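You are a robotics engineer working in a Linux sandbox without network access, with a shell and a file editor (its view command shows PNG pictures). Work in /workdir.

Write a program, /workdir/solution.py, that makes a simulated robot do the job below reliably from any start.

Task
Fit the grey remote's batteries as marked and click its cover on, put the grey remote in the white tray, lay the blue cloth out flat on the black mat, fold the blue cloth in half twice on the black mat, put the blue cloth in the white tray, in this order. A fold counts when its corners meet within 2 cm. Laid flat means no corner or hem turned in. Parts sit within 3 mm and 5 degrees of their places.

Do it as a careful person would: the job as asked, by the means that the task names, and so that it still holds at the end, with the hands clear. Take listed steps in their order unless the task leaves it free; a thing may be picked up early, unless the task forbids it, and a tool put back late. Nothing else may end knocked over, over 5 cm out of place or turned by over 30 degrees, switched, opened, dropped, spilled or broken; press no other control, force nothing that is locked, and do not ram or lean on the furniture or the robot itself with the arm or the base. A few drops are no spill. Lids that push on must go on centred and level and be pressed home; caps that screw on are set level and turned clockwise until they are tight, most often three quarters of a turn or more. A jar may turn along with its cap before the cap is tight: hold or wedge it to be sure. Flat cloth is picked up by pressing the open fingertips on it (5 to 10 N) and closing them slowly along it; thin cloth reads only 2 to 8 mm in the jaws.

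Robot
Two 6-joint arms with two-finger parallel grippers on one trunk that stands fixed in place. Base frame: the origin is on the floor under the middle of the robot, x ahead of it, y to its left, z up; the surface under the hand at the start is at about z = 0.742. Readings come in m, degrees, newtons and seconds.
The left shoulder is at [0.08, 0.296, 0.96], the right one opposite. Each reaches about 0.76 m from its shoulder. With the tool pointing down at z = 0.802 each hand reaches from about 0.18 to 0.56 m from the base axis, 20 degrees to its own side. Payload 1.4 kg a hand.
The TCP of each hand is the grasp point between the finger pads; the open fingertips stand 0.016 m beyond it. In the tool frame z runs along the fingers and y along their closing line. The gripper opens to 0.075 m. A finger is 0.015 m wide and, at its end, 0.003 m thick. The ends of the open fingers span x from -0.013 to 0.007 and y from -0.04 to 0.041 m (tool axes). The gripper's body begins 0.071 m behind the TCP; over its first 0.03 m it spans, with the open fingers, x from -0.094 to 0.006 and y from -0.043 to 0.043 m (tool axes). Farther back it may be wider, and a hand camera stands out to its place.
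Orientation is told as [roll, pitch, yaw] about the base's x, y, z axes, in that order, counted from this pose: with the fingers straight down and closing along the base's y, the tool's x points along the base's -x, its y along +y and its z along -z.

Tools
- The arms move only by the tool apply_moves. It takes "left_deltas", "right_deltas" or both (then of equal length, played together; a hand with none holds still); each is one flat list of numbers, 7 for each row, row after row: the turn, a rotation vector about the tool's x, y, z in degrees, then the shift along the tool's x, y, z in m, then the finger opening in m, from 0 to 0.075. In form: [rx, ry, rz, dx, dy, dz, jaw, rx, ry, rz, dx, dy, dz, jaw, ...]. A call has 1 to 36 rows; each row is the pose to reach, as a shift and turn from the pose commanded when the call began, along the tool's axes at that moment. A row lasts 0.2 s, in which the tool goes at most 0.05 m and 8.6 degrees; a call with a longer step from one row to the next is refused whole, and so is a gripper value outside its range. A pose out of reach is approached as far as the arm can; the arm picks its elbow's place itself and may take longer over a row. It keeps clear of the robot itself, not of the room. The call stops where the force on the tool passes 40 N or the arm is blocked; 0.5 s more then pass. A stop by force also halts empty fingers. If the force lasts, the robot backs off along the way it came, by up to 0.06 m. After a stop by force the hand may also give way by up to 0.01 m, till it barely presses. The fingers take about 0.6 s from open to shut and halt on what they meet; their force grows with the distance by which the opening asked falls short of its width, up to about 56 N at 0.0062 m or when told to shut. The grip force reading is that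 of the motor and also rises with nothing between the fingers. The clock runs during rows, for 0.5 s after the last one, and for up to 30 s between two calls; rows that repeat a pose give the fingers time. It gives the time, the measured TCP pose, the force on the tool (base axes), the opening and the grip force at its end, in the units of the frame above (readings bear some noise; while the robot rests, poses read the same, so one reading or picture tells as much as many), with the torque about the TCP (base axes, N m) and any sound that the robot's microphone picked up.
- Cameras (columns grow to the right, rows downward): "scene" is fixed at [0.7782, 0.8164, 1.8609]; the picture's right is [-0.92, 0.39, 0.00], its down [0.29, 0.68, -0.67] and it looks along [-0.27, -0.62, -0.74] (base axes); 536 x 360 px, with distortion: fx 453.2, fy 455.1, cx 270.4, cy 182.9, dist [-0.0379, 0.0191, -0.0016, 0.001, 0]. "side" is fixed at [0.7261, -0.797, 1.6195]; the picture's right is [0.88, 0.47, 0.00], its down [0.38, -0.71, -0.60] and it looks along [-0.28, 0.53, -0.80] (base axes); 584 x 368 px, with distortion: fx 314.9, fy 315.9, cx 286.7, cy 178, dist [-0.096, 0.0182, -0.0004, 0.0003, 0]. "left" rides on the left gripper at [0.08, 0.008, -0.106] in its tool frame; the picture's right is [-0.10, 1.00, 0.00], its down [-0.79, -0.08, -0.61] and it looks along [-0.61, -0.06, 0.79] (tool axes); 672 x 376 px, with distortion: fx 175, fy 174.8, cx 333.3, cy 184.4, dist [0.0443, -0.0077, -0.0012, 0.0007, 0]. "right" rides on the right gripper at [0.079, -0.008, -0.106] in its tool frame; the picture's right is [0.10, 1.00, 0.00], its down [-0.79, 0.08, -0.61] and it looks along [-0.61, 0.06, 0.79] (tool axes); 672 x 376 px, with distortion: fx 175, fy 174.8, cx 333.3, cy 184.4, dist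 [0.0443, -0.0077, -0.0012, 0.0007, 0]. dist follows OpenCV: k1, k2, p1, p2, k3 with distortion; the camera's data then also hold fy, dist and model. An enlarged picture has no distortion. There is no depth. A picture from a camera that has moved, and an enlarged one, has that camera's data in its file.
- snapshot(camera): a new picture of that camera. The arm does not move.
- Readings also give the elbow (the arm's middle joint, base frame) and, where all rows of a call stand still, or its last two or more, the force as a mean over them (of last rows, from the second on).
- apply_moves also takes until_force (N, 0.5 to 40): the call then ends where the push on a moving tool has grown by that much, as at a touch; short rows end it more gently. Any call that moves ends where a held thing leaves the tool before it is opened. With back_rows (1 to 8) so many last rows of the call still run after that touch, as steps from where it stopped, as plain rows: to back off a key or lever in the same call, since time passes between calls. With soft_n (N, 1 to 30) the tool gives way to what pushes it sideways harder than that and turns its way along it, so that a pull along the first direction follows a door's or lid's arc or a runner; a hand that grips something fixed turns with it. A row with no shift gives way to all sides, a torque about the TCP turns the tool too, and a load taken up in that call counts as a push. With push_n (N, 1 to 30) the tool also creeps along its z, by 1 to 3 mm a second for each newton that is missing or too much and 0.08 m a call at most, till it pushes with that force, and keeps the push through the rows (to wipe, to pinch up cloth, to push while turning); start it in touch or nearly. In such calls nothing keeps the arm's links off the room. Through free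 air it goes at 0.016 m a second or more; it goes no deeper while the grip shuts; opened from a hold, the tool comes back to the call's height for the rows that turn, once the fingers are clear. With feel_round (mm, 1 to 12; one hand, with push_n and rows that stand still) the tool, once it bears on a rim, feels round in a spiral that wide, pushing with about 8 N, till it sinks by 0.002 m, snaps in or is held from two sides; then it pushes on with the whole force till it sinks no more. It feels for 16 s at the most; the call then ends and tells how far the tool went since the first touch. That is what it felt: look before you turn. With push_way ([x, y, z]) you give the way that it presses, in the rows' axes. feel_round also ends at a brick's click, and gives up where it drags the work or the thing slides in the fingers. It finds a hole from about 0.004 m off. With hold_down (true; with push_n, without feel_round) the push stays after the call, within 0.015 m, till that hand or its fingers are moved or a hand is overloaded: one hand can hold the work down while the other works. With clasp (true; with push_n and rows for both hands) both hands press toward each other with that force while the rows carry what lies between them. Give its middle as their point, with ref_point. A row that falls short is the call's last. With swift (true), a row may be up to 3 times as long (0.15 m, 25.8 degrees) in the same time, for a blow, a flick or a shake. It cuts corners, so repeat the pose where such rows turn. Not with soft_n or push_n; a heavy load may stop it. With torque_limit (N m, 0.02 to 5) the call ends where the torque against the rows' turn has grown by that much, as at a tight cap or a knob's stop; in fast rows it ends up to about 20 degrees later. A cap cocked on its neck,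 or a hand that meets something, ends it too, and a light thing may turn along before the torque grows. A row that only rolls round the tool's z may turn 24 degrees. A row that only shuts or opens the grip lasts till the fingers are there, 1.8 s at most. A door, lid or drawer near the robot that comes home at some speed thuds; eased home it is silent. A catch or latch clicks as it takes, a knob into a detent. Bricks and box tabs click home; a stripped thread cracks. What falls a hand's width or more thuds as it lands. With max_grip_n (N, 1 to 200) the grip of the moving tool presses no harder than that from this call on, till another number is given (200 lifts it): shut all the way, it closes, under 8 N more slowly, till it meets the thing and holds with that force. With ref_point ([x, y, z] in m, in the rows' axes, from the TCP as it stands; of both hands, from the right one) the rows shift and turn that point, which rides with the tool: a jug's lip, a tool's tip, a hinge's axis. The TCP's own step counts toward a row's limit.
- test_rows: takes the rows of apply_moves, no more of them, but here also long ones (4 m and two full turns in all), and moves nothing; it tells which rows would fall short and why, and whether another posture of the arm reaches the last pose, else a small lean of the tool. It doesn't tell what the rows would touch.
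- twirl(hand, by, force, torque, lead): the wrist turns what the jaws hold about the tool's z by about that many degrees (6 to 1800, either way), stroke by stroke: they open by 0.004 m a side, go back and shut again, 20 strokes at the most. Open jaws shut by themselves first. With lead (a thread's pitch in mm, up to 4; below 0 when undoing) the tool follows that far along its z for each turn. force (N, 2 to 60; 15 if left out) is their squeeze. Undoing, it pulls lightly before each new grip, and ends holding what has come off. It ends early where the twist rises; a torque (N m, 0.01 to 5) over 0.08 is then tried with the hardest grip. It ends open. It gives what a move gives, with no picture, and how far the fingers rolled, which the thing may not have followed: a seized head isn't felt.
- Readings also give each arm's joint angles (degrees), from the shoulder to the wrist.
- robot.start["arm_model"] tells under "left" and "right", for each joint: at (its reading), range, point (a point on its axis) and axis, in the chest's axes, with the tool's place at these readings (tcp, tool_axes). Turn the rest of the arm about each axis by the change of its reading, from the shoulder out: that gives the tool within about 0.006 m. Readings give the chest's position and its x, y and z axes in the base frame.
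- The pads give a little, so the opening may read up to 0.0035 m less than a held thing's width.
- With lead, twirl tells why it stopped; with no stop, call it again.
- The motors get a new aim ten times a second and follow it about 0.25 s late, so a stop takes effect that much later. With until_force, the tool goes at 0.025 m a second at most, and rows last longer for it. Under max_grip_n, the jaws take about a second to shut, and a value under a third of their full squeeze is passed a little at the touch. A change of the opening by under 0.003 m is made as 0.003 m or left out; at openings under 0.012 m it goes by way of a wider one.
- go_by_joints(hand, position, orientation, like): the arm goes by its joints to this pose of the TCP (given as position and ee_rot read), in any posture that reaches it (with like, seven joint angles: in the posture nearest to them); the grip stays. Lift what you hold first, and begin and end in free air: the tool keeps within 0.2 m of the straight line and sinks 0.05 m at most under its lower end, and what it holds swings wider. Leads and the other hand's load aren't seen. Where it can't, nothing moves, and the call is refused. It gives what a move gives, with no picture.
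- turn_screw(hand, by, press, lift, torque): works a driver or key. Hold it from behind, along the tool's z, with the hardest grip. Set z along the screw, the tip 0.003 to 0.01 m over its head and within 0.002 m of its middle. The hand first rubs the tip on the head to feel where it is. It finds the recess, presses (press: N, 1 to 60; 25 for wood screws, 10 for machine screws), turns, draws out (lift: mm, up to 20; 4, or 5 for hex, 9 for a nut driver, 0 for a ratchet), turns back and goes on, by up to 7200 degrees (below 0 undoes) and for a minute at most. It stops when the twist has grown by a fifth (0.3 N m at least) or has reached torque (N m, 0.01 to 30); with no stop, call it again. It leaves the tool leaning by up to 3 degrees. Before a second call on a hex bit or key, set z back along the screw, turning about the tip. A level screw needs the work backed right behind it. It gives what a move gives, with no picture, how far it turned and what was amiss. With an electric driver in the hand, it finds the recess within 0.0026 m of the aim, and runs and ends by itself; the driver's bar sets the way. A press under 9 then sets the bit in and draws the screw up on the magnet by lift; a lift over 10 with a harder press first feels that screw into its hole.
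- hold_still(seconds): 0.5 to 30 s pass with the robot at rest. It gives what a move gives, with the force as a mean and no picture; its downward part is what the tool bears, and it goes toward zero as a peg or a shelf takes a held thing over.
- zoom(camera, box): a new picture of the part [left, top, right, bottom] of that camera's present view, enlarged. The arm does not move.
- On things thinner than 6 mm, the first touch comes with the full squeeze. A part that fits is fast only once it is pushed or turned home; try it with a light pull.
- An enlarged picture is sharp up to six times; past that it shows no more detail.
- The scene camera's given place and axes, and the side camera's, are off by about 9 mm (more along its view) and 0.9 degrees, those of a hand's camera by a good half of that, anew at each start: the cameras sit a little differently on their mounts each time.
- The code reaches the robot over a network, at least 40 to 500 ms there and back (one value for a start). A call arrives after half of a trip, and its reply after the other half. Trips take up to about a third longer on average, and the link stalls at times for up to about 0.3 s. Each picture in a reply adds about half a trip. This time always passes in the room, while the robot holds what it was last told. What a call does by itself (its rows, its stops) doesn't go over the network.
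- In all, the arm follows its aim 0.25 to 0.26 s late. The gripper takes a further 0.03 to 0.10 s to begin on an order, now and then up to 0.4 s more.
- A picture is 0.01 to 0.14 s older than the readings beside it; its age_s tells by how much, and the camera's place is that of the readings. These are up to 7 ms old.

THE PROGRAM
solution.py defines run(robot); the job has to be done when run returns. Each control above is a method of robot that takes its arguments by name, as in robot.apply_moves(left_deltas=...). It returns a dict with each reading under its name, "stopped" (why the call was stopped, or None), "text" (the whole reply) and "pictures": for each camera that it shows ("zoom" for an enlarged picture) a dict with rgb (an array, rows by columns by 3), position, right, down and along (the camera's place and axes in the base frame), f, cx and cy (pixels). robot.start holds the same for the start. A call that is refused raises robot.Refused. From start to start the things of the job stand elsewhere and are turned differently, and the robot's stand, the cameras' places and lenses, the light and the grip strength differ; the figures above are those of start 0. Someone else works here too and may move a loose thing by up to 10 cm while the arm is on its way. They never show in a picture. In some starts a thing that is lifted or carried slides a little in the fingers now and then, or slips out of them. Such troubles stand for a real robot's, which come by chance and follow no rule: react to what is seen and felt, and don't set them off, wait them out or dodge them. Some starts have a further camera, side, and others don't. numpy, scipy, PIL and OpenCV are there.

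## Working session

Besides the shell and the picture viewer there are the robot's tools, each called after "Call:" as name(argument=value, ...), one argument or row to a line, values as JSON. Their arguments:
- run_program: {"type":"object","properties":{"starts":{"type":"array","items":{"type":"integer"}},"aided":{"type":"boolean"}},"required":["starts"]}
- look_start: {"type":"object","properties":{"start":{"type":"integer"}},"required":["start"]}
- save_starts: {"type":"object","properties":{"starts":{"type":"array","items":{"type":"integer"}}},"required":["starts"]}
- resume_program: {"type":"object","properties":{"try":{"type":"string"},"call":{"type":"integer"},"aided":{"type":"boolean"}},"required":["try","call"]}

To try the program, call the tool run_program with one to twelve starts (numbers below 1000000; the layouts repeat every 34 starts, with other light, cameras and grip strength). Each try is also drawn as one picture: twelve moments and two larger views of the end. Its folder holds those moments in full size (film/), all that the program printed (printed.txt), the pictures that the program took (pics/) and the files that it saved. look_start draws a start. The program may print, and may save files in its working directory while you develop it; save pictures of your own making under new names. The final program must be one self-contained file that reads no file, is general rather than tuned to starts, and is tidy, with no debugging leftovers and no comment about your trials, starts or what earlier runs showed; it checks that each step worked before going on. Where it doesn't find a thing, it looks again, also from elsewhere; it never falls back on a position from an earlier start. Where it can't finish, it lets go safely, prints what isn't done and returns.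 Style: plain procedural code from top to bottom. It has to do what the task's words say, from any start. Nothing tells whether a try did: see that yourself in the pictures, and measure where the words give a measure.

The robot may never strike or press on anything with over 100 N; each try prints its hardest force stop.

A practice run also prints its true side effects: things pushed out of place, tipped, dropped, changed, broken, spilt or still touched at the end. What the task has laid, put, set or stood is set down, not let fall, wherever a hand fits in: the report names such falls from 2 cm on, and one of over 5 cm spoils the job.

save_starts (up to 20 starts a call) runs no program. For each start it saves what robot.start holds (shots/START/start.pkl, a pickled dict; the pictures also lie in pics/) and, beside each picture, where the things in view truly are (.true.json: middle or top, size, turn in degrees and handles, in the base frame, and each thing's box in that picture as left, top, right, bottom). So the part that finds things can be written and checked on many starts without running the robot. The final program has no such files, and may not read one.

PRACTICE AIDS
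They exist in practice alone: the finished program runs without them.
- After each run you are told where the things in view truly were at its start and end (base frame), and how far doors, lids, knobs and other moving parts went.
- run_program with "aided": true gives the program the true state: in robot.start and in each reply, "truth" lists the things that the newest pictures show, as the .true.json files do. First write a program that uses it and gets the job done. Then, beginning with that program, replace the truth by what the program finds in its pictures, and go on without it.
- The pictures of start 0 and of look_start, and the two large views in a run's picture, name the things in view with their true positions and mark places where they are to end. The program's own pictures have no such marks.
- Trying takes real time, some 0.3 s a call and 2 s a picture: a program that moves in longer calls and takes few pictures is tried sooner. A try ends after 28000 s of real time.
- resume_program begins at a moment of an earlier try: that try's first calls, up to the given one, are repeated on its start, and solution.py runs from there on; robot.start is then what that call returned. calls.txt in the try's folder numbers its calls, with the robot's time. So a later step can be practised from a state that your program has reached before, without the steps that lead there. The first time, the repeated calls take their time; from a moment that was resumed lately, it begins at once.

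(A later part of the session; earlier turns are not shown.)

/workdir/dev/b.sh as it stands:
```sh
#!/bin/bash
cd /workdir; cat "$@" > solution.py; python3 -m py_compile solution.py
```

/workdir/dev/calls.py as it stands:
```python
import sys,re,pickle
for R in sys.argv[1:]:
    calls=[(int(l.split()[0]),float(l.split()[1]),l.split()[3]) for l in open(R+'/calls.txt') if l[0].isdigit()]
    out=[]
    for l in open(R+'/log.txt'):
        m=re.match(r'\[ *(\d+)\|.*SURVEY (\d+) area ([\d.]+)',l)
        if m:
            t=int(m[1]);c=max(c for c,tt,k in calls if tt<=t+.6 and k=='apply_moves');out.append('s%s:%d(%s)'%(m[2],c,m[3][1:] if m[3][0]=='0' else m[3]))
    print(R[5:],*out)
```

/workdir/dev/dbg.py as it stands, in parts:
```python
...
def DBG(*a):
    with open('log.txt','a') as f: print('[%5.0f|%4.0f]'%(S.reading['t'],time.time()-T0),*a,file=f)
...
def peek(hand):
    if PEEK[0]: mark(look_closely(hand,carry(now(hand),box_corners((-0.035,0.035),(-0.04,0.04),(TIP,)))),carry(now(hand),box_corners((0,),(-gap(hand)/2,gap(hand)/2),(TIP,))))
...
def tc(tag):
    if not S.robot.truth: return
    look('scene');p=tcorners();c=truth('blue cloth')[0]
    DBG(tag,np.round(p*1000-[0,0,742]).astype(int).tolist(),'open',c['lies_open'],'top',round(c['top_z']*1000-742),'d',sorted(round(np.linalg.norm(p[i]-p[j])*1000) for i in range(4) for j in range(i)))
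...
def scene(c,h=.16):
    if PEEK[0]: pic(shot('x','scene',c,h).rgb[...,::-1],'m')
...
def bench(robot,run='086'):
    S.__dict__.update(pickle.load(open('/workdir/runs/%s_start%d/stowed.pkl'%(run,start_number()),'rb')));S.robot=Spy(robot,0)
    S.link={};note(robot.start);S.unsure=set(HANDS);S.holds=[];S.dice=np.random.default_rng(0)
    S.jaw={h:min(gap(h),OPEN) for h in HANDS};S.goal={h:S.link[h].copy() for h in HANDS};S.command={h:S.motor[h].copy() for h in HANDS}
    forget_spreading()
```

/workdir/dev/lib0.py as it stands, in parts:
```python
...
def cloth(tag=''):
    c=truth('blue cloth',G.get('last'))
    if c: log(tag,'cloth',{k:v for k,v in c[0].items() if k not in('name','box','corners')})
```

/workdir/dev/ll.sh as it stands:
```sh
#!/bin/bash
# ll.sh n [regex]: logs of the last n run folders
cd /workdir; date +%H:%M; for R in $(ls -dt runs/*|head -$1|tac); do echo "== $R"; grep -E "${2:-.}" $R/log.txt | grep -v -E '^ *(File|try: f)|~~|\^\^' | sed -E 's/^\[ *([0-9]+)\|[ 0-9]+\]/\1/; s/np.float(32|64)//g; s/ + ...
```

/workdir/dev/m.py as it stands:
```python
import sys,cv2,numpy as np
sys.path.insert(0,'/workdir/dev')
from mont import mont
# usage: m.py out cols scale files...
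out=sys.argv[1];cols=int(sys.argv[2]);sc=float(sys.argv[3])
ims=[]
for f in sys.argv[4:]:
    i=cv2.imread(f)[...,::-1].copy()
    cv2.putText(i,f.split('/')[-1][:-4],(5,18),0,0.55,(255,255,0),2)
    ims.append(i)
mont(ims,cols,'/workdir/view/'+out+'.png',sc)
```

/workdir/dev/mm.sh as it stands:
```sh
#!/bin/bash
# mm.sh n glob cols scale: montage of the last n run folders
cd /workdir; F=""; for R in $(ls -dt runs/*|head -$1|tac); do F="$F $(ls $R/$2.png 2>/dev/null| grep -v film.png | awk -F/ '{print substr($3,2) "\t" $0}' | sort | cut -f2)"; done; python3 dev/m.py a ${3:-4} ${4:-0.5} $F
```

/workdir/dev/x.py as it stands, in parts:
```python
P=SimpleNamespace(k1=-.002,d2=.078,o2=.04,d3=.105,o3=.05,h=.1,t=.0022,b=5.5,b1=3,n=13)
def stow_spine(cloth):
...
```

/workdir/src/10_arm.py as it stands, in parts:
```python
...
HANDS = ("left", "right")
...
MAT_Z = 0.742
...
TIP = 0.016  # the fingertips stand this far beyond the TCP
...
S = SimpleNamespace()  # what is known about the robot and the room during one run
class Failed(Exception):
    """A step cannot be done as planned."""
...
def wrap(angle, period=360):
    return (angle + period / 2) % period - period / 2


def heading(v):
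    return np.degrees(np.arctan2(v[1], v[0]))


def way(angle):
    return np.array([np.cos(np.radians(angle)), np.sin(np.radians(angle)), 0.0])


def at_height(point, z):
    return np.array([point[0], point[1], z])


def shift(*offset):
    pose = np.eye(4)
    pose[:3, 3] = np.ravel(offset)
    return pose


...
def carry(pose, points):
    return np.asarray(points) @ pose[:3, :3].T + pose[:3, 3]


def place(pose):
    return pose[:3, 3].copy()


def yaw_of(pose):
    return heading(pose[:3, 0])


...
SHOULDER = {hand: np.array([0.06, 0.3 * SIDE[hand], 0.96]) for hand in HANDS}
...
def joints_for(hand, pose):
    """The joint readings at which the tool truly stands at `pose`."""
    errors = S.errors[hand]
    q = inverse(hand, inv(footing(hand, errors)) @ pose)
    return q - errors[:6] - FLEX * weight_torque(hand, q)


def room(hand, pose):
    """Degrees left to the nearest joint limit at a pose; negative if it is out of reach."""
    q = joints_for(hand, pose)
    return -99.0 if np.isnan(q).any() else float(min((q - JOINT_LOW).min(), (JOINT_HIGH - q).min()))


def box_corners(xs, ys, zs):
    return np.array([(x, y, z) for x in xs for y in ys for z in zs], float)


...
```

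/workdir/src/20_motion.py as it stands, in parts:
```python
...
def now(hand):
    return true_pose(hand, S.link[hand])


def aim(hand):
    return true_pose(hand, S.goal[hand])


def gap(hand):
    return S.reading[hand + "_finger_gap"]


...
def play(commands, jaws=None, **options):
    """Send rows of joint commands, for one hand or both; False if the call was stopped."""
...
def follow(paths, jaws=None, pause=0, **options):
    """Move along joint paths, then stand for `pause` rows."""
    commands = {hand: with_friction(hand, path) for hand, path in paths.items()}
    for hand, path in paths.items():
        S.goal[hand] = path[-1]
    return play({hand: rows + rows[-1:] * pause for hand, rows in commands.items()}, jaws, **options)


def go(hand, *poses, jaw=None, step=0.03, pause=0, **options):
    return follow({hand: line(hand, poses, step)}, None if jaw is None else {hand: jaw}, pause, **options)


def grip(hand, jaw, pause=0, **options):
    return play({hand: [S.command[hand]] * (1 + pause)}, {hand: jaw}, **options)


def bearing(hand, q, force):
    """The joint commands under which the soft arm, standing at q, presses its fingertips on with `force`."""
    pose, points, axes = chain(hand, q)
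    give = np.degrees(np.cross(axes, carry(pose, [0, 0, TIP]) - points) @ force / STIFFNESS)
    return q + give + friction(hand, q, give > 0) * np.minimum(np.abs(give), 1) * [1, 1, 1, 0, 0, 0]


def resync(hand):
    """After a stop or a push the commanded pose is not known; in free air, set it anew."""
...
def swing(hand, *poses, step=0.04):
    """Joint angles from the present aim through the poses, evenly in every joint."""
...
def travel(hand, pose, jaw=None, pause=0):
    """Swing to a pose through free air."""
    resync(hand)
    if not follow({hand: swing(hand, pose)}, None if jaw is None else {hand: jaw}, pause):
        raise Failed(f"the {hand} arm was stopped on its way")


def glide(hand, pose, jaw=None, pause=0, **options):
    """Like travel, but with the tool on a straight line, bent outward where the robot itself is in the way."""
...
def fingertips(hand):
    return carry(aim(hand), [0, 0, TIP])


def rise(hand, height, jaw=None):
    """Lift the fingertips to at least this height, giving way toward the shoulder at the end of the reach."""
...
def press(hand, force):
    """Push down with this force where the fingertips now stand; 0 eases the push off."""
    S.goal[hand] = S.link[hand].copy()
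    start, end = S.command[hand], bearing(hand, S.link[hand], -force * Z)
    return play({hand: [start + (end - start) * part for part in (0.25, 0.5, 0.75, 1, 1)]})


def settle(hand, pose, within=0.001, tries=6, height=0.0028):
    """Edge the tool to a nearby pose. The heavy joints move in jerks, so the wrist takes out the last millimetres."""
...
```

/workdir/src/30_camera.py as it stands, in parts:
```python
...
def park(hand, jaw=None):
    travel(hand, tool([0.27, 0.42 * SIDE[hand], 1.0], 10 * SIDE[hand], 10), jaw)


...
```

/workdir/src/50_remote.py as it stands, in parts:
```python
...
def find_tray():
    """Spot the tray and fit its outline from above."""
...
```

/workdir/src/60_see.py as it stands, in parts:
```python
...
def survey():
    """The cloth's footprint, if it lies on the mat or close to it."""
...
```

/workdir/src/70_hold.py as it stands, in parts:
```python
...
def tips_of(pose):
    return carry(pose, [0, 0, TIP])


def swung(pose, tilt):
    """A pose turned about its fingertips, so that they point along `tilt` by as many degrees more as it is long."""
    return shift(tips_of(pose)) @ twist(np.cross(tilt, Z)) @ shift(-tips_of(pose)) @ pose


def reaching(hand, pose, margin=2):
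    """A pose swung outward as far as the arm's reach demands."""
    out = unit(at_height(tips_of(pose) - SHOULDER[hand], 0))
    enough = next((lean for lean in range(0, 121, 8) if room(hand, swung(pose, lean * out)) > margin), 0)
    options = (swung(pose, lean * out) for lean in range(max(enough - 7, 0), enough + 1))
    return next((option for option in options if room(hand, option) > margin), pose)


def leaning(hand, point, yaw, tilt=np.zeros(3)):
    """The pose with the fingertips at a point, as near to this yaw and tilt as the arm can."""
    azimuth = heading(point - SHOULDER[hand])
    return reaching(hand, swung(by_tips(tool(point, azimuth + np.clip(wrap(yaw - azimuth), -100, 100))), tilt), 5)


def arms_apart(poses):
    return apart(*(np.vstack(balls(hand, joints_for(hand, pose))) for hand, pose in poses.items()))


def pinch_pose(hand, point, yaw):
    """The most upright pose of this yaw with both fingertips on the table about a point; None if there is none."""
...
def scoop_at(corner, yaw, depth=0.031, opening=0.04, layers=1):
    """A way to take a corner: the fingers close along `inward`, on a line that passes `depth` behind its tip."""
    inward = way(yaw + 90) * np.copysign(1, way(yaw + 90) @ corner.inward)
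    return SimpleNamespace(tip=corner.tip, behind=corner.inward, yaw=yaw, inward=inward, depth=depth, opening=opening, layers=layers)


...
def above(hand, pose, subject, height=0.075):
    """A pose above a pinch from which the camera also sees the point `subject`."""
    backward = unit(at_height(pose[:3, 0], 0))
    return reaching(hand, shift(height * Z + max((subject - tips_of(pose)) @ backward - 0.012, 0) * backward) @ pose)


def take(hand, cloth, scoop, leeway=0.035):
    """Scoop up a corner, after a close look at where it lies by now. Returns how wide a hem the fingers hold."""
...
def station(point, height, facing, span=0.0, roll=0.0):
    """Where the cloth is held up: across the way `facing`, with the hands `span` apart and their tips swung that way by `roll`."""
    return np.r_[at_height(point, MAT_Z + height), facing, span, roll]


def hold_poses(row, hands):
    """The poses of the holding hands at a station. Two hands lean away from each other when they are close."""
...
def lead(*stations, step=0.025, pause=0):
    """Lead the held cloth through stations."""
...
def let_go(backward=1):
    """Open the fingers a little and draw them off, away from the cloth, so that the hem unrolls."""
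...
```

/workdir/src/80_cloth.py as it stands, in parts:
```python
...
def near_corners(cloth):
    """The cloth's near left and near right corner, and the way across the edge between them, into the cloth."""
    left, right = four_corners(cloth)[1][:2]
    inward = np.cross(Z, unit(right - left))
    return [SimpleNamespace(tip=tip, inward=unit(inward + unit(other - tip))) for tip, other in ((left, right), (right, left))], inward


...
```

View /workdir/view/a.png

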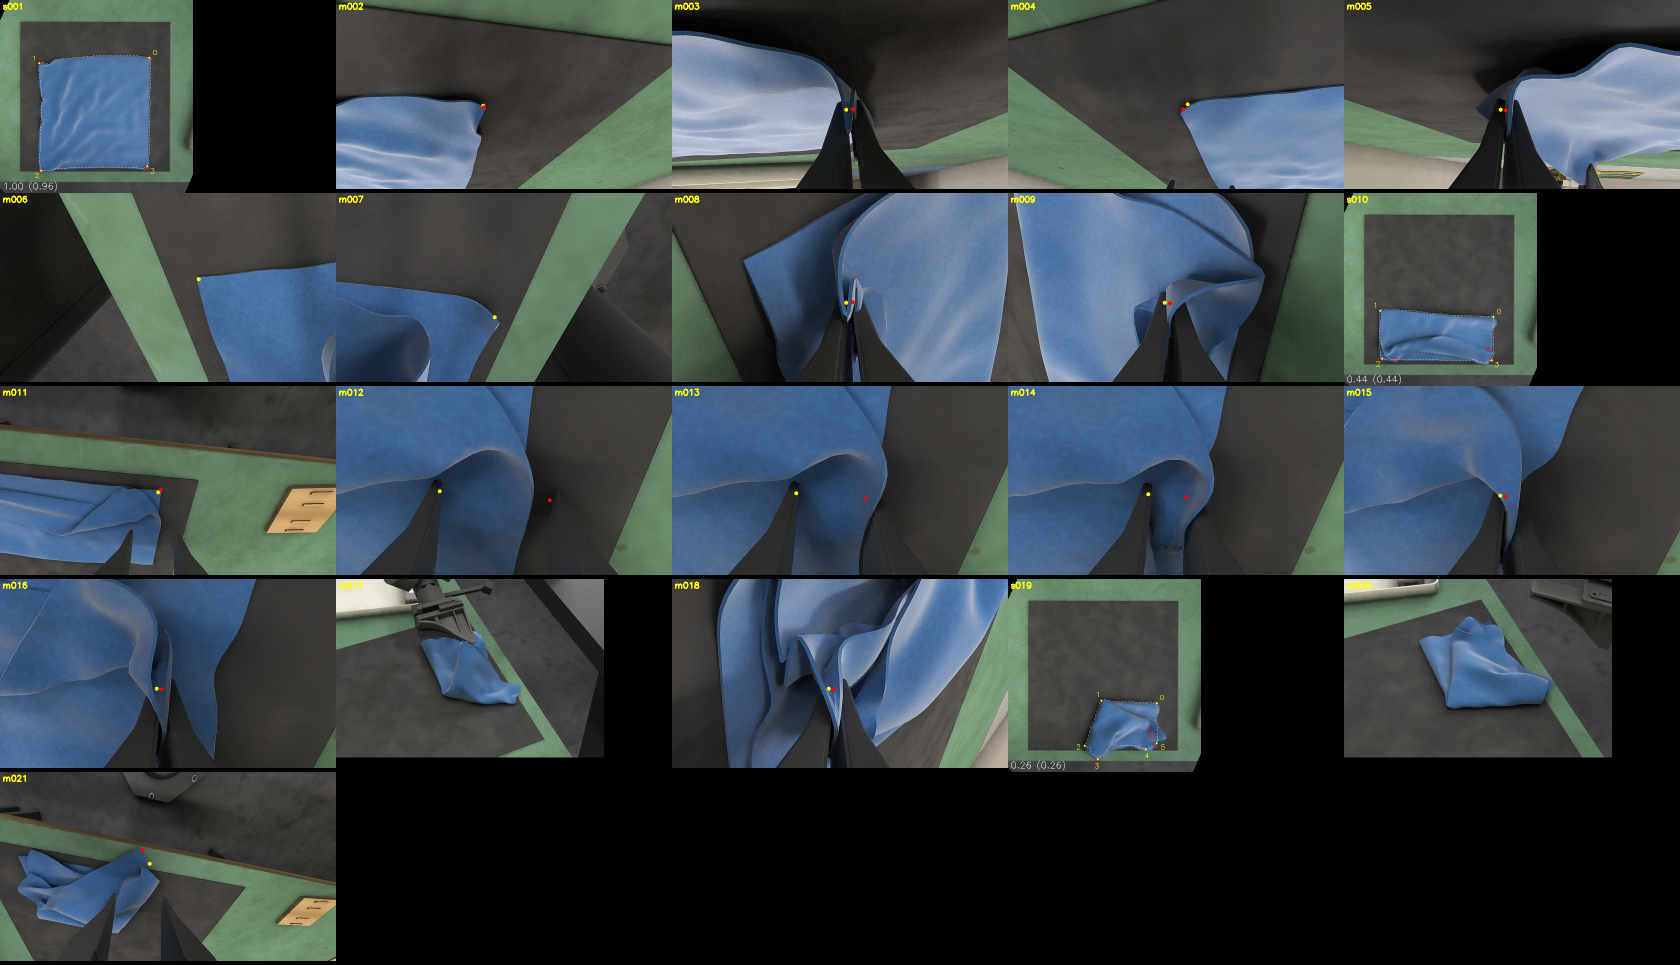

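```bash
cd /workdir
python3 dev/calls.py runs/089_start22
cat > dev/x1.py <<'E'
def fingers(hand):
    return carry(now(hand), box_corners((0,), (-gap(hand) / 2 - .0015, gap(hand) / 2 + .0015), (TIP,)))
def nip(hand, pose, opening, inward=np.zeros(3), layers=1):
    def closed_to(jaw, up=0.0):
        roll = np.degrees(np.arctan(step / max(jaw + 0.003, 0.016)))
        return reaching(hand, shift(inward * (opening - jaw) / 2 + (up + step / 2) * Z) @ swung(pose, roll * inward))
    log=[]
    def rec():
        f=fingers(hand);f=f[np.argsort(f@inward)];log.append('%.0f/%.0f dz%.1f'%(*((f-tips_of(pose))@inward*1000),(f[1,2]-f[0,2])*1000))
    def touch():
        go(hand, closed_to(opening, 0.012), step=0.012, pause=1)
        settle(hand, closed_to(opening, 0.012), 0.002, 2, 0.004)
        if np.linalg.norm((tips_of(now(hand)) - tips_of(pose))[:2]) > 0.012:
            raise Failed(f"the {hand} hand cannot get at the cloth")
        go(hand, closed_to(opening, -0.003), step=0.005, pause=1)
        press(hand, 8); rec()
        return fingers(hand)[:, 2].min() if step else fingers(hand)[np.argmax(fingers(hand)@inward), 2]
    step = 0
    glide(hand, closed_to(opening, 0.06), opening)
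    top = touch()
    if layers > 1:
        press(hand, 0)
        step = 0.003 * layers + 0.004
        bottom = touch()
        press(hand, 0)
        step = np.clip(top - bottom, 0.002, 0.016) - P.skim; DBG('  stack %.1f'%((top-bottom)*1000),'floor %.1f'%((bottom-MAT_Z)*1000))
        touch(); peek(hand)
    push = bearing(hand, S.link[hand], (P.b if layers > 1 else P.b1) * inward - 8 * Z) - joints_for(hand, closed_to(opening))
    for jaws in np.array_split([*np.arange(opening - 0.005, 0.008, -0.005), 0],3):
        play({hand: [joints_for(hand, closed_to(jaw)) + push for jaw in jaws]}, {hand: jaws}, max_grip_n=200); rec(); layers>1 and peek(hand)
    grip(hand, 0, max_grip_n=45)
    met = tips_of(now(hand))
    press(hand, 0)
    go(hand, closed_to(0, 0.012), step=0.006)
    resync(hand); peek(hand); DBG('  nip', hand, opening, 'gap', gap(hand), *log)
    return met if gap(hand) > 0.0008 else None
E
sed -i 's/k1=-.002,/skim=.0007,/; s/fold_once(cloth);cloth=survey();tc(.half.);PEEK\[0\]=True/tc("half")/' dev/x.py; tail -6 dev/x.py
dev/b.sh src/[1-9]*.py dev/dbg.py dev/x1.py dev/x.py
```

```text
089_start22 s1:477(1.00) s4:517(.50) s10:546(.29)
@guard
def run(robot):
    bench(robot);cloth=survey()
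    tc("half")
    fold_again(cloth);cloth=survey();tc('quarter');scene(cloth.middle,.12)
    stow_spine(cloth)
```

Call:
resume_program(
  try="089_start22",
  call=517,
  aided=true,
)

```text
start 22: the program ran to its end; ended at 1046 s after 96 calls; force stops 0; side effects: hb cloth is still touched; picture: runs/091_start22/film.png
truly, at the start (base frame, m): grey remote middle [0.497, 0.28, 0.751], turned -86.0 degrees; red battery middle [0.534, 0.415, 0.747], turned 0.0 degrees; red battery middle [0.373, 0.279, 0.755], turned -83.0 degrees; battery cover middle [0.367, 0.191, 0.746], turned -168.0 degrees; white tray top [0.51, -0.47, 0.744], turned -105.0 degrees; blue cloth middle [0.651, 0.352, 0.758], its own corners [[0.517, 0.35, 0.741], [0.598, 0.25, 0.741], [0.726, 0.361, 0.741], [0.595, 0.432, 0.749]], 30% lying open; black mat top [0.536, -0.08, 0.742], turned -90.0 degrees; battery rest middle [0.353, 0.277, 0.745], turned -83.0 degrees
truly, at the end (base frame, m): grey remote middle [0.406, -0.445, 0.755], turned 75.0 degrees; battery cover middle [0.395, -0.485, 0.761], turned 76.0 degrees; white tray top [0.511, -0.472, 0.744], turned -104.0 degrees; blue cloth middle [0.424, -0.154, 0.879], its own corners [[0.443, -0.208, 0.796], [0.432, -0.212, 0.821], [0.385, -0.208, 0.81], [0.46, -0.211, 0.82]], 9% lying open; black mat top [0.536, -0.08, 0.742], turned -90.0 degrees; battery rest middle [0.352, 0.277, 0.745], turned -83.0 degrees; white tray middle [0.511, -0.472, 0.752], turned -104.0 degrees
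```

```bash
cd /workdir; dev/ll.sh 1; dev/mm.sh 1 '[ms]0*' 5 0.5
```

```text
10:31
== runs/091_start22
916 SURVEY 1 area 0.50 [(0,89,3),(1,94,3),(2,101,3),(3,97,3)]
916 half [[385,101,11],[346,-199,15],[341,-201,1],[376,100,12]] open 0.49 top 20 d [9,15,300,302,303,305]
943 stack 1.1 floor -1
962 nip right 0.04 gap 0.0031 -19/24 dz0.3 -18/24 dz3.7 -21/22 dz0.6 -0/28 dz1.6 14/32 dz1.7 24/30 dz0.6
962 taken [[403,87,42],[346,-199,15],[342,-201,1],[397,101,9]] open 0.46 top 49 d [15,36,293,297,304,307]
962 hem 0.038
971 placed [[360,-204,47],[348,-199,17],[342,-200,1],[380,-148,23]] open 0.24 top 66 d [17,33,50,61,64,68]
980 SURVEY 10 area 0.27 [(0,131,4),(1,142,7),(2,94,3),(3,93,4),(4,76,4)]
980 quarter [[345,-231,7],[343,-202,7],[341,-200,1],[372,-178,43]] open 0.27 top 43 d [7,29,32,52,57,70]
988 search tray [ 0.514 -0.46 0.74 ] 164 0.75
997 tray [ 0.5094 -0.4651 0.7408] 165.73745488827703 0.7342192691029901
1021 stack 2.4 floor -2.5
1038 nip right 0.05 gap 0.0083 -25/29 dz0.1 -26/26 dz15.5 -26/28 dz1.6 -5/32 dz2.8 12/33 dz2.1 22/35 dz1.5
1038 taken [[345,-232,7],[343,-202,6],[341,-199,1],[371,-179,42]] open 0.24 top 44 d [6,30,34,51,55,69]
1045 lifted [[441,-200,54],[430,-205,79],[390,-212,69],[458,-203,77]] open 0.09 top 220 d [28,28,29,42,54,69]
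1045 Traceback (most recent call last):
 stow_spine(cloth)
 lead(station(middle,0.19,facing),pause=1); tc('carried'); scene(S.station[:3] - 0.1 * Z)
 check_holds(follow(paths,pause=pause))
 return play({hand: rows + rows[-1:] * pause for hand,rows in commands.items()},jaws,**options)
 reply = note(S.robot.apply_moves(**deltas,**options))
 s.calls+=1;r=getattr(s.r,n)(**k);s.last=r;s.keep(r)
Refused: row 11 steps farther than a row can; nothing moved
```

View /workdir/view/a.png

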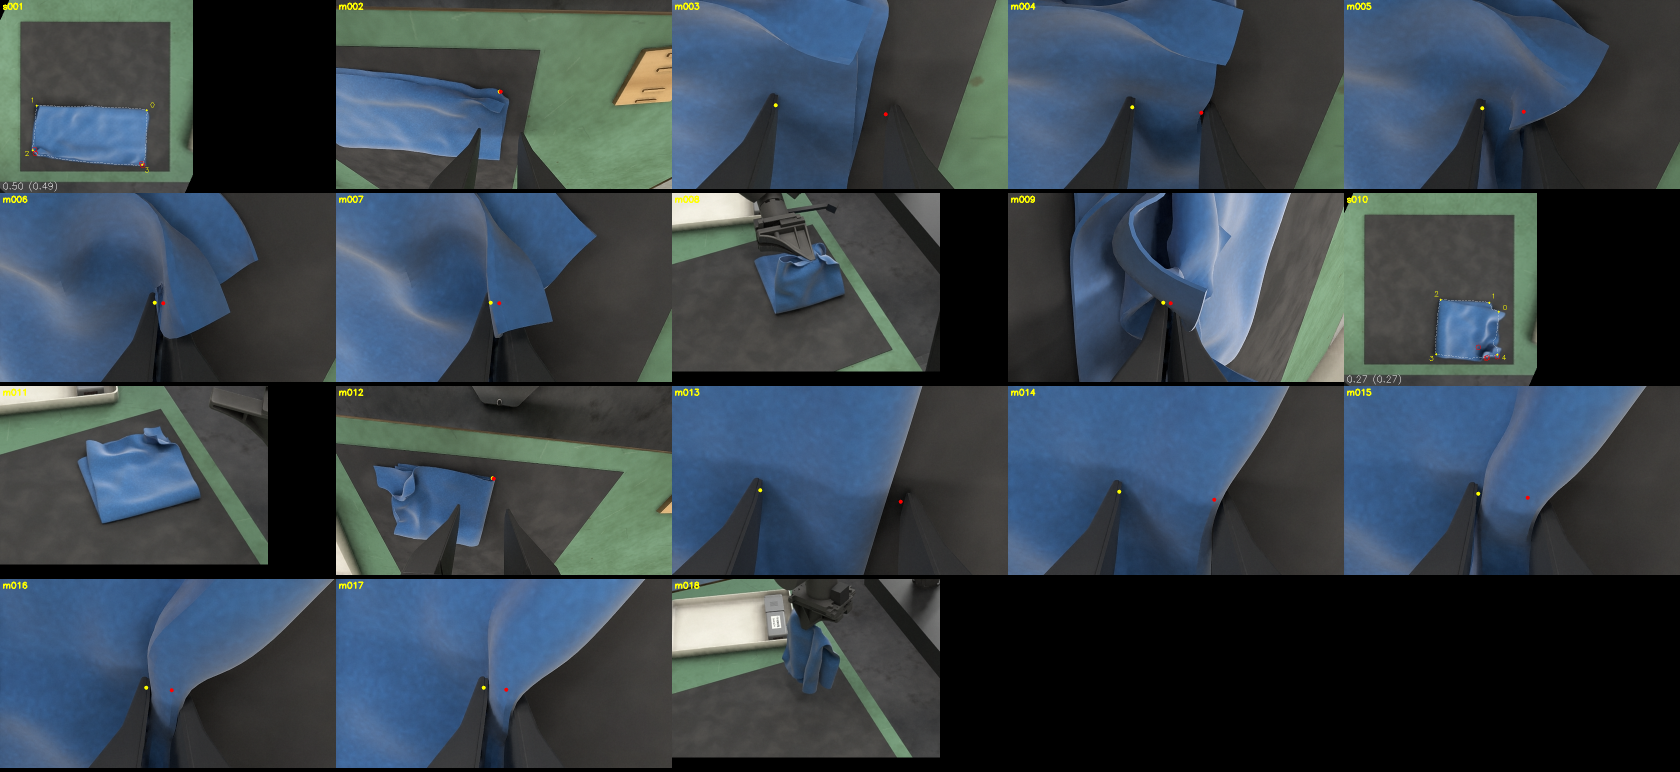

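```bash
cd /workdir
grep -hE 'taken|placed|off|patted|carried' runs/08[012]_start1/log.txt | sed -E 's/^\[ *([0-9]+)\|[ 0-9]+\]/\1/; s/, /,/g' | cut -c1-150
cat > dev/x1.py <<'E'
def fingers(hand):
    return carry(now(hand), box_corners((0,), (-gap(hand) / 2 - .0015, gap(hand) / 2 + .0015), (TIP,)))
def nip(hand, pose, opening, inward=np.zeros(3), layers=1):
    def closed_to(jaw, up=0.0):
        roll = np.degrees(np.arctan(P.t * (layers - 1) / max(jaw + 0.003, 0.016)))
        return reaching(hand, shift(inward * (opening - jaw) / 2 + up * Z) @ swung(pose, roll * inward))
    log=[]
    def rec():
        u=inward if inward.any() else pose[:3,1];f=fingers(hand);f=f[np.argsort(f@u)];log.append('%.0f/%.0f dz%.1f'%(*((f-tips_of(pose))@u*1000),(f[1,2]-f[0,2])*1000))
    glide(hand, closed_to(opening, 0.06), opening)
    go(hand, closed_to(opening, 0.012), step=0.012, pause=1)
    settle(hand, closed_to(opening, 0.012), 0.002, 2, 0.004)
    if np.linalg.norm((tips_of(now(hand)) - tips_of(pose))[:2]) > 0.012:
        raise Failed(f"the {hand} hand cannot get at the cloth")
    go(hand, closed_to(opening, -0.003), step=0.005, pause=1)
    press(hand, 8); rec(); layers>1 and peek(hand)
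    push = bearing(hand, S.link[hand], (P.b if layers > 1 else P.b1) * inward - 8 * Z) - joints_for(hand, closed_to(opening))
    for jaws in np.array_split([*np.arange(opening - 0.005, 0.008, -0.005), 0],2):
        play({hand: [joints_for(hand, closed_to(jaw)) + push for jaw in jaws]}, {hand: jaws}, max_grip_n=200); rec(); layers>1 and peek(hand)
    grip(hand, 0, max_grip_n=45)
    met = tips_of(now(hand))
    press(hand, 0)
    go(hand, closed_to(0, 0.012), step=0.006)
    resync(hand); peek(hand); DBG('  nip', hand, opening, 'gap', gap(hand), *log)
    return met if gap(hand) > 0.0008 else None

def slanted(hand, point, height, lean=40):
    out = heading(point - SHOULDER[hand])
    return leaning(hand, at_height(point, MAT_Z + height), out, lean * way(out))

def fold_again(cloth):
    """Scoop up both layers by the near left corner, and turn the left half over like a page."""
    (left, right), inward = near_corners(cloth)
    across = np.cross(inward, Z)
    park("left")
    hem = take("right", cloth, scoop_at(left, heading(inward), P.d2, P.o2, 2), 0.015); tc('taken')
    start, facing = fingertips("right"), heading(-across)
    end = start + ((right.tip - start) @ across - hem + P.k2) * across
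    DBG('  hem', round(hem, 3),np.round(end*1000))
    S.station = station(start, 0.012, facing)
    arc = [station(start + (end - start) * (1 - np.cos(np.radians(angle))) / 2, 0.014 + P.h * np.sin(np.radians(angle)), facing, 0,
                   np.interp(angle, (0, 80, 130, 180), (0, 80, 80, 52))) for angle in np.linspace(13, 180, 14)]
    lead(*arc, step=0.02, pause=1); tc('placed'); c=right.tip+.07*(inward-across); scene(c,.12)
    at = lambda a, b: right.tip + a * inward - b * across
    travel("left", slanted("left", at(0.06, 0.16), 0.1), 0.04)
    path=[slanted("left", at(0.06, 0.16), 0.04), slanted("left", at(0.075, 0.12), P.z), slanted("left", at(0.145, 0.01), P.z), slanted("left", at(0.145, 0.01), 0.05)]
    DBG('apart',[round(arms_apart({'left':p,'right':aim('right')}),3) for p in path],[round(room('left',p)) for p in path])
    go("left", *path, step=0.015); tc('swept'); scene(c,.12)
    go("left", slanted("left", at(0.035, 0.095), 0.06, 45), jaw=0)
    go("left", slanted("left", at(0.035, 0.095), 0.002, 45), step=0.008, pause=1); DBG('apart',arms_apart({h:aim(h) for h in HANDS}))
    press("left", 6); tc('anchored'); scene(c,.12)
    let_go(); tc('off'); scene(c,.12)
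    stroke = lambda b, z: hold_poses(station(at(0.014, b), z, facing, 0, 35), ["right"])["right"]
    go("right", stroke(0.045, 0.05), jaw=0)
    go("right", stroke(0.045, P.z2), step=0.008, pause=1); peek('right')
    go("right", stroke(-0.015, P.z2), step=0.006); peek('right')
    go("right", stroke(-0.02, 0.06)); tc('stroked'); scene(c,.12)
    press("left", 0)
    rise("left", 0.82)

def stow_beak(cloth):
    tray = find_tray()
    (_, corner), inward = near_corners(cloth)
    park('left')
    yaw = heading(corner.inward)
    pose = pinch_pose("right", corner.tip + P.d3 * corner.inward, yaw)
    travel("right", above("right", pose, corner.tip), P.o3, pause=1)
    met = nip("right", pose, P.o3, layers=4); S.holds=["right"]; tc('taken')
    tips = fingertips("right")
    P_=lambda p,h,yaw,lean=0: leaning("right", at_height(p, MAT_Z + h), yaw, lean*way(yaw))
    go("right", P_(tips + .03*way(yaw), .1, yaw), P_(cloth.middle, .24, yaw), step=.02); tc('lifted'); scene(at_height(cloth.middle,.87))
    tray = S.place["tray"]
    yaw = 45 + wrap(yaw_of(tray), 180)
    middle = carry(tray, [-0.03, 0, 0])
    end = middle - (0.11 - P.d3) * way(yaw)
    length = 0.22 - P.d3
    follow({"right": swing("right", P_(end + length * way(yaw), .24, yaw))}, pause=2); scene(at_height(middle,.85))
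    go("right", P_(end + length * way(yaw), length + .01, yaw), P_(end + .04 * way(yaw), .075, yaw, 15), P_(end, .014, yaw, 0), step=.012, pause=1); tc('placed')
    grip("right", 0.03, pause=2); rise("right", .85); tc('off'); park("right"); scene(middle, .14)
E
cat > dev/x.py <<'E'
P=SimpleNamespace(d2=.035,o2=.04,d3=.03,o3=.072,h=.1,t=.0008,b=3.5,b1=3,n=13,k2=0,z=.018,z2=.004)
@guard
def run(robot):
    bench(robot);cloth=survey()
    tc("half")
    fold_again(cloth);cloth=survey();tc('quarter');scene(cloth.middle,.12)
    stow_beak(cloth)
E
dev/b.sh src/[1-9]*.py dev/dbg.py dev/x1.py dev/x.py
```

```text
438 taken [[353,-176,36],[361,-173,34],[351,-176,27],[352,-185,27]] open 0.23 top 42 d [9,9,9,13,13,17]
444 carried [[459,-447,212],[466,-443,209],[458,-451,203],[460,-458,211]] open 0.12 top 219 d [9,10,11,11,13,16]
451 placed [[472,-485,37],[478,-480,35],[470,-485,27],[475,-494,27]] open 0.22 top 46 d [8,10,10,12,14,16]
454 off [[468,-506,22],[482,-498,23],[473,-501,12],[471,-509,4]] open 0.24 top 45 d [11,12,15,16,18,25]
439 taken [[340,-187,53],[350,-185,41],[353,-201,23],[339,-198,25]] open 0.21 top 53 d [14,16,23,24,30,36]
445 carried [[536,-339,268],[547,-332,259],[552,-355,230],[545,-350,242]] open 0.12 top 269 d [15,16,25,30,37,44]
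451 placed [[474,-510,51],[483,-502,39],[490,-509,27],[474,-519,24]] open 0.18 top 51 d [16,17,19,24,28,29]
454 off [[467,-518,31],[475,-509,23],[485,-527,15],[476,-524,3]] open 0.22 top 40 d [14,15,22,25,26,30]
438 taken [[352,-174,36],[362,-172,34],[343,-173,20],[340,-174,26]] open 0.23 top 40 d [7,10,16,18,23,24]
444 carried [[456,-448,211],[465,-443,209],[451,-453,196],[447,-453,202]] open 0.11 top 219 d [7,10,14,17,22,22]
451 placed [[468,-483,35],[477,-478,34],[461,-483,17],[458,-486,25]] open 0.23 top 46 d [9,9,14,19,22,23]
454 off [[467,-505,22],[481,-498,22],[471,-501,10],[470,-512,5]] open 0.24 top 48 d [12,13,16,16,19,25]
```

Call:
resume_program(
  try="089_start22",
  call=517,
  aided=true,
)

```text
start 22: the program ran to its end; ended at 1065 s after 101 calls; force stops 0; side effects: none; picture: runs/092_start22/film.png
truly, at the start (base frame, m): grey remote middle [0.497, 0.28, 0.751], turned -86.0 degrees; red battery middle [0.534, 0.415, 0.747], turned 0.0 degrees; red battery middle [0.373, 0.279, 0.755], turned -83.0 degrees; battery cover middle [0.367, 0.191, 0.746], turned -168.0 degrees; white tray top [0.51, -0.47, 0.744], turned -105.0 degrees; blue cloth middle [0.651, 0.352, 0.758], its own corners [[0.517, 0.35, 0.741], [0.598, 0.25, 0.741], [0.726, 0.361, 0.741], [0.595, 0.432, 0.749]], 30% lying open; black mat top [0.536, -0.08, 0.742], turned -90.0 degrees; battery rest middle [0.353, 0.277, 0.745], turned -83.0 degrees
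truly, at the end (base frame, m): grey remote middle [0.406, -0.445, 0.755], turned 75.0 degrees; battery cover middle [0.395, -0.485, 0.761], turned 76.0 degrees; white tray top [0.511, -0.472, 0.744], turned -104.0 degrees; blue cloth middle [0.536, -0.478, 0.757], its own corners [[0.458, -0.542, 0.745], [0.46, -0.522, 0.75], [0.459, -0.524, 0.749], [0.447, -0.531, 0.755]], 21% lying open; black mat top [0.536, -0.08, 0.742], turned -90.0 degrees; battery rest middle [0.352, 0.277, 0.745], turned -83.0 degrees; white tray middle [0.511, -0.472, 0.752], turned -104.0 degrees; round lens middle [0.386, -0.755, 0.758], turned -90.0 degrees; round lens middle [0.436, -0.755, 0.758], turned -90.0 degrees
```

```bash
cd /workdir; dev/ll.sh 1; dev/mm.sh 1 '[ms]0*' 5 0.5
```

```text
10:43
== runs/092_start22
916 SURVEY 1 area 0.50 [(0,90,2),(1,90,3),(2,100,3),(3,98,2)]
916 half [[385,101,11],[346,-199,15],[341,-201,1],[376,100,12]] open 0.49 top 20 d [9,15,300,302,303,305]
944 nip right 0.04 gap 0.0023 -21/22 dz0.6 -1/23 dz0.9 16/21 dz0.3
944 taken [[393,84,36],[346,-199,15],[341,-201,1],[390,85,36]] open 0.49 top 37 d [3,15,287,288,292,292]
944 hem 0.03 [ 375. -174. 755.]
952 placed [[361,-184,26],[348,-201,15],[341,-201,1],[358,-182,27]] open 0.24 top 42 d [4,16,24,25,36,36]
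958 apart [(0.112),(0.066),(-0.001),(0.005)] [67,69,5,7]
964 swept [[361,-183,25],[348,-201,15],[341,-201,1],[357,-182,27]] open 0.24 top 43 d [5,16,24,24,36,36]
969 apart 0.03998950701236001
971 anchored [[360,-183,25],[348,-201,15],[341,-201,1],[357,-181,26]] open 0.24 top 44 d [4,16,24,25,36,36]
980 off [[345,-217,1],[343,-204,5],[341,-201,1],[343,-203,9]] open 0.26 top 38 d [4,5,8,14,16,16]
990 stroked [[339,-220,1],[343,-204,2],[341,-201,1],[334,-210,7]] open 0.26 top 37 d [4,12,13,13,17,19]
999 SURVEY 14 area 0.25 [(0,177,20),(1,95,1),(2,94,2),(3,91,2),(4,82,5)]
999 quarter [[339,-220,1],[343,-204,2],[341,-201,1],[334,-210,7]] open 0.26 top 37 d [4,12,13,13,17,19]
1008 search tray [ 0.514 -0.46 0.74 ] 164 0.75
1016 tray [ 0.5094 -0.465 0.7409] 165.64159855535186 0.6986754966887417
1033 >> 82 left tool
1042 nip right 0.072 gap 0.0052 -37/38 dz0.5 -8/30 dz2.3 0/35 dz2.9
1042 taken [[352,-218,20],[349,-205,15],[349,-206,18],[341,-206,38]] open 0.21 top 51 d [3,13,14,22,24,24]
1047 lifted [[415,-162,246],[412,-148,241],[412,-150,244],[403,-151,263]] open 0.12 top 278 d [4,13,15,21,24,24]
1058 placed [[458,-531,15],[459,-518,15],[459,-519,18],[451,-519,38]] open 0.18 top 51 d [3,12,13,22,24,27]
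1062 off [[455,-534,3],[457,-514,8],[456,-516,7],[444,-523,13]] open 0.21 top 40 d [2,15,17,18,18,21]
```

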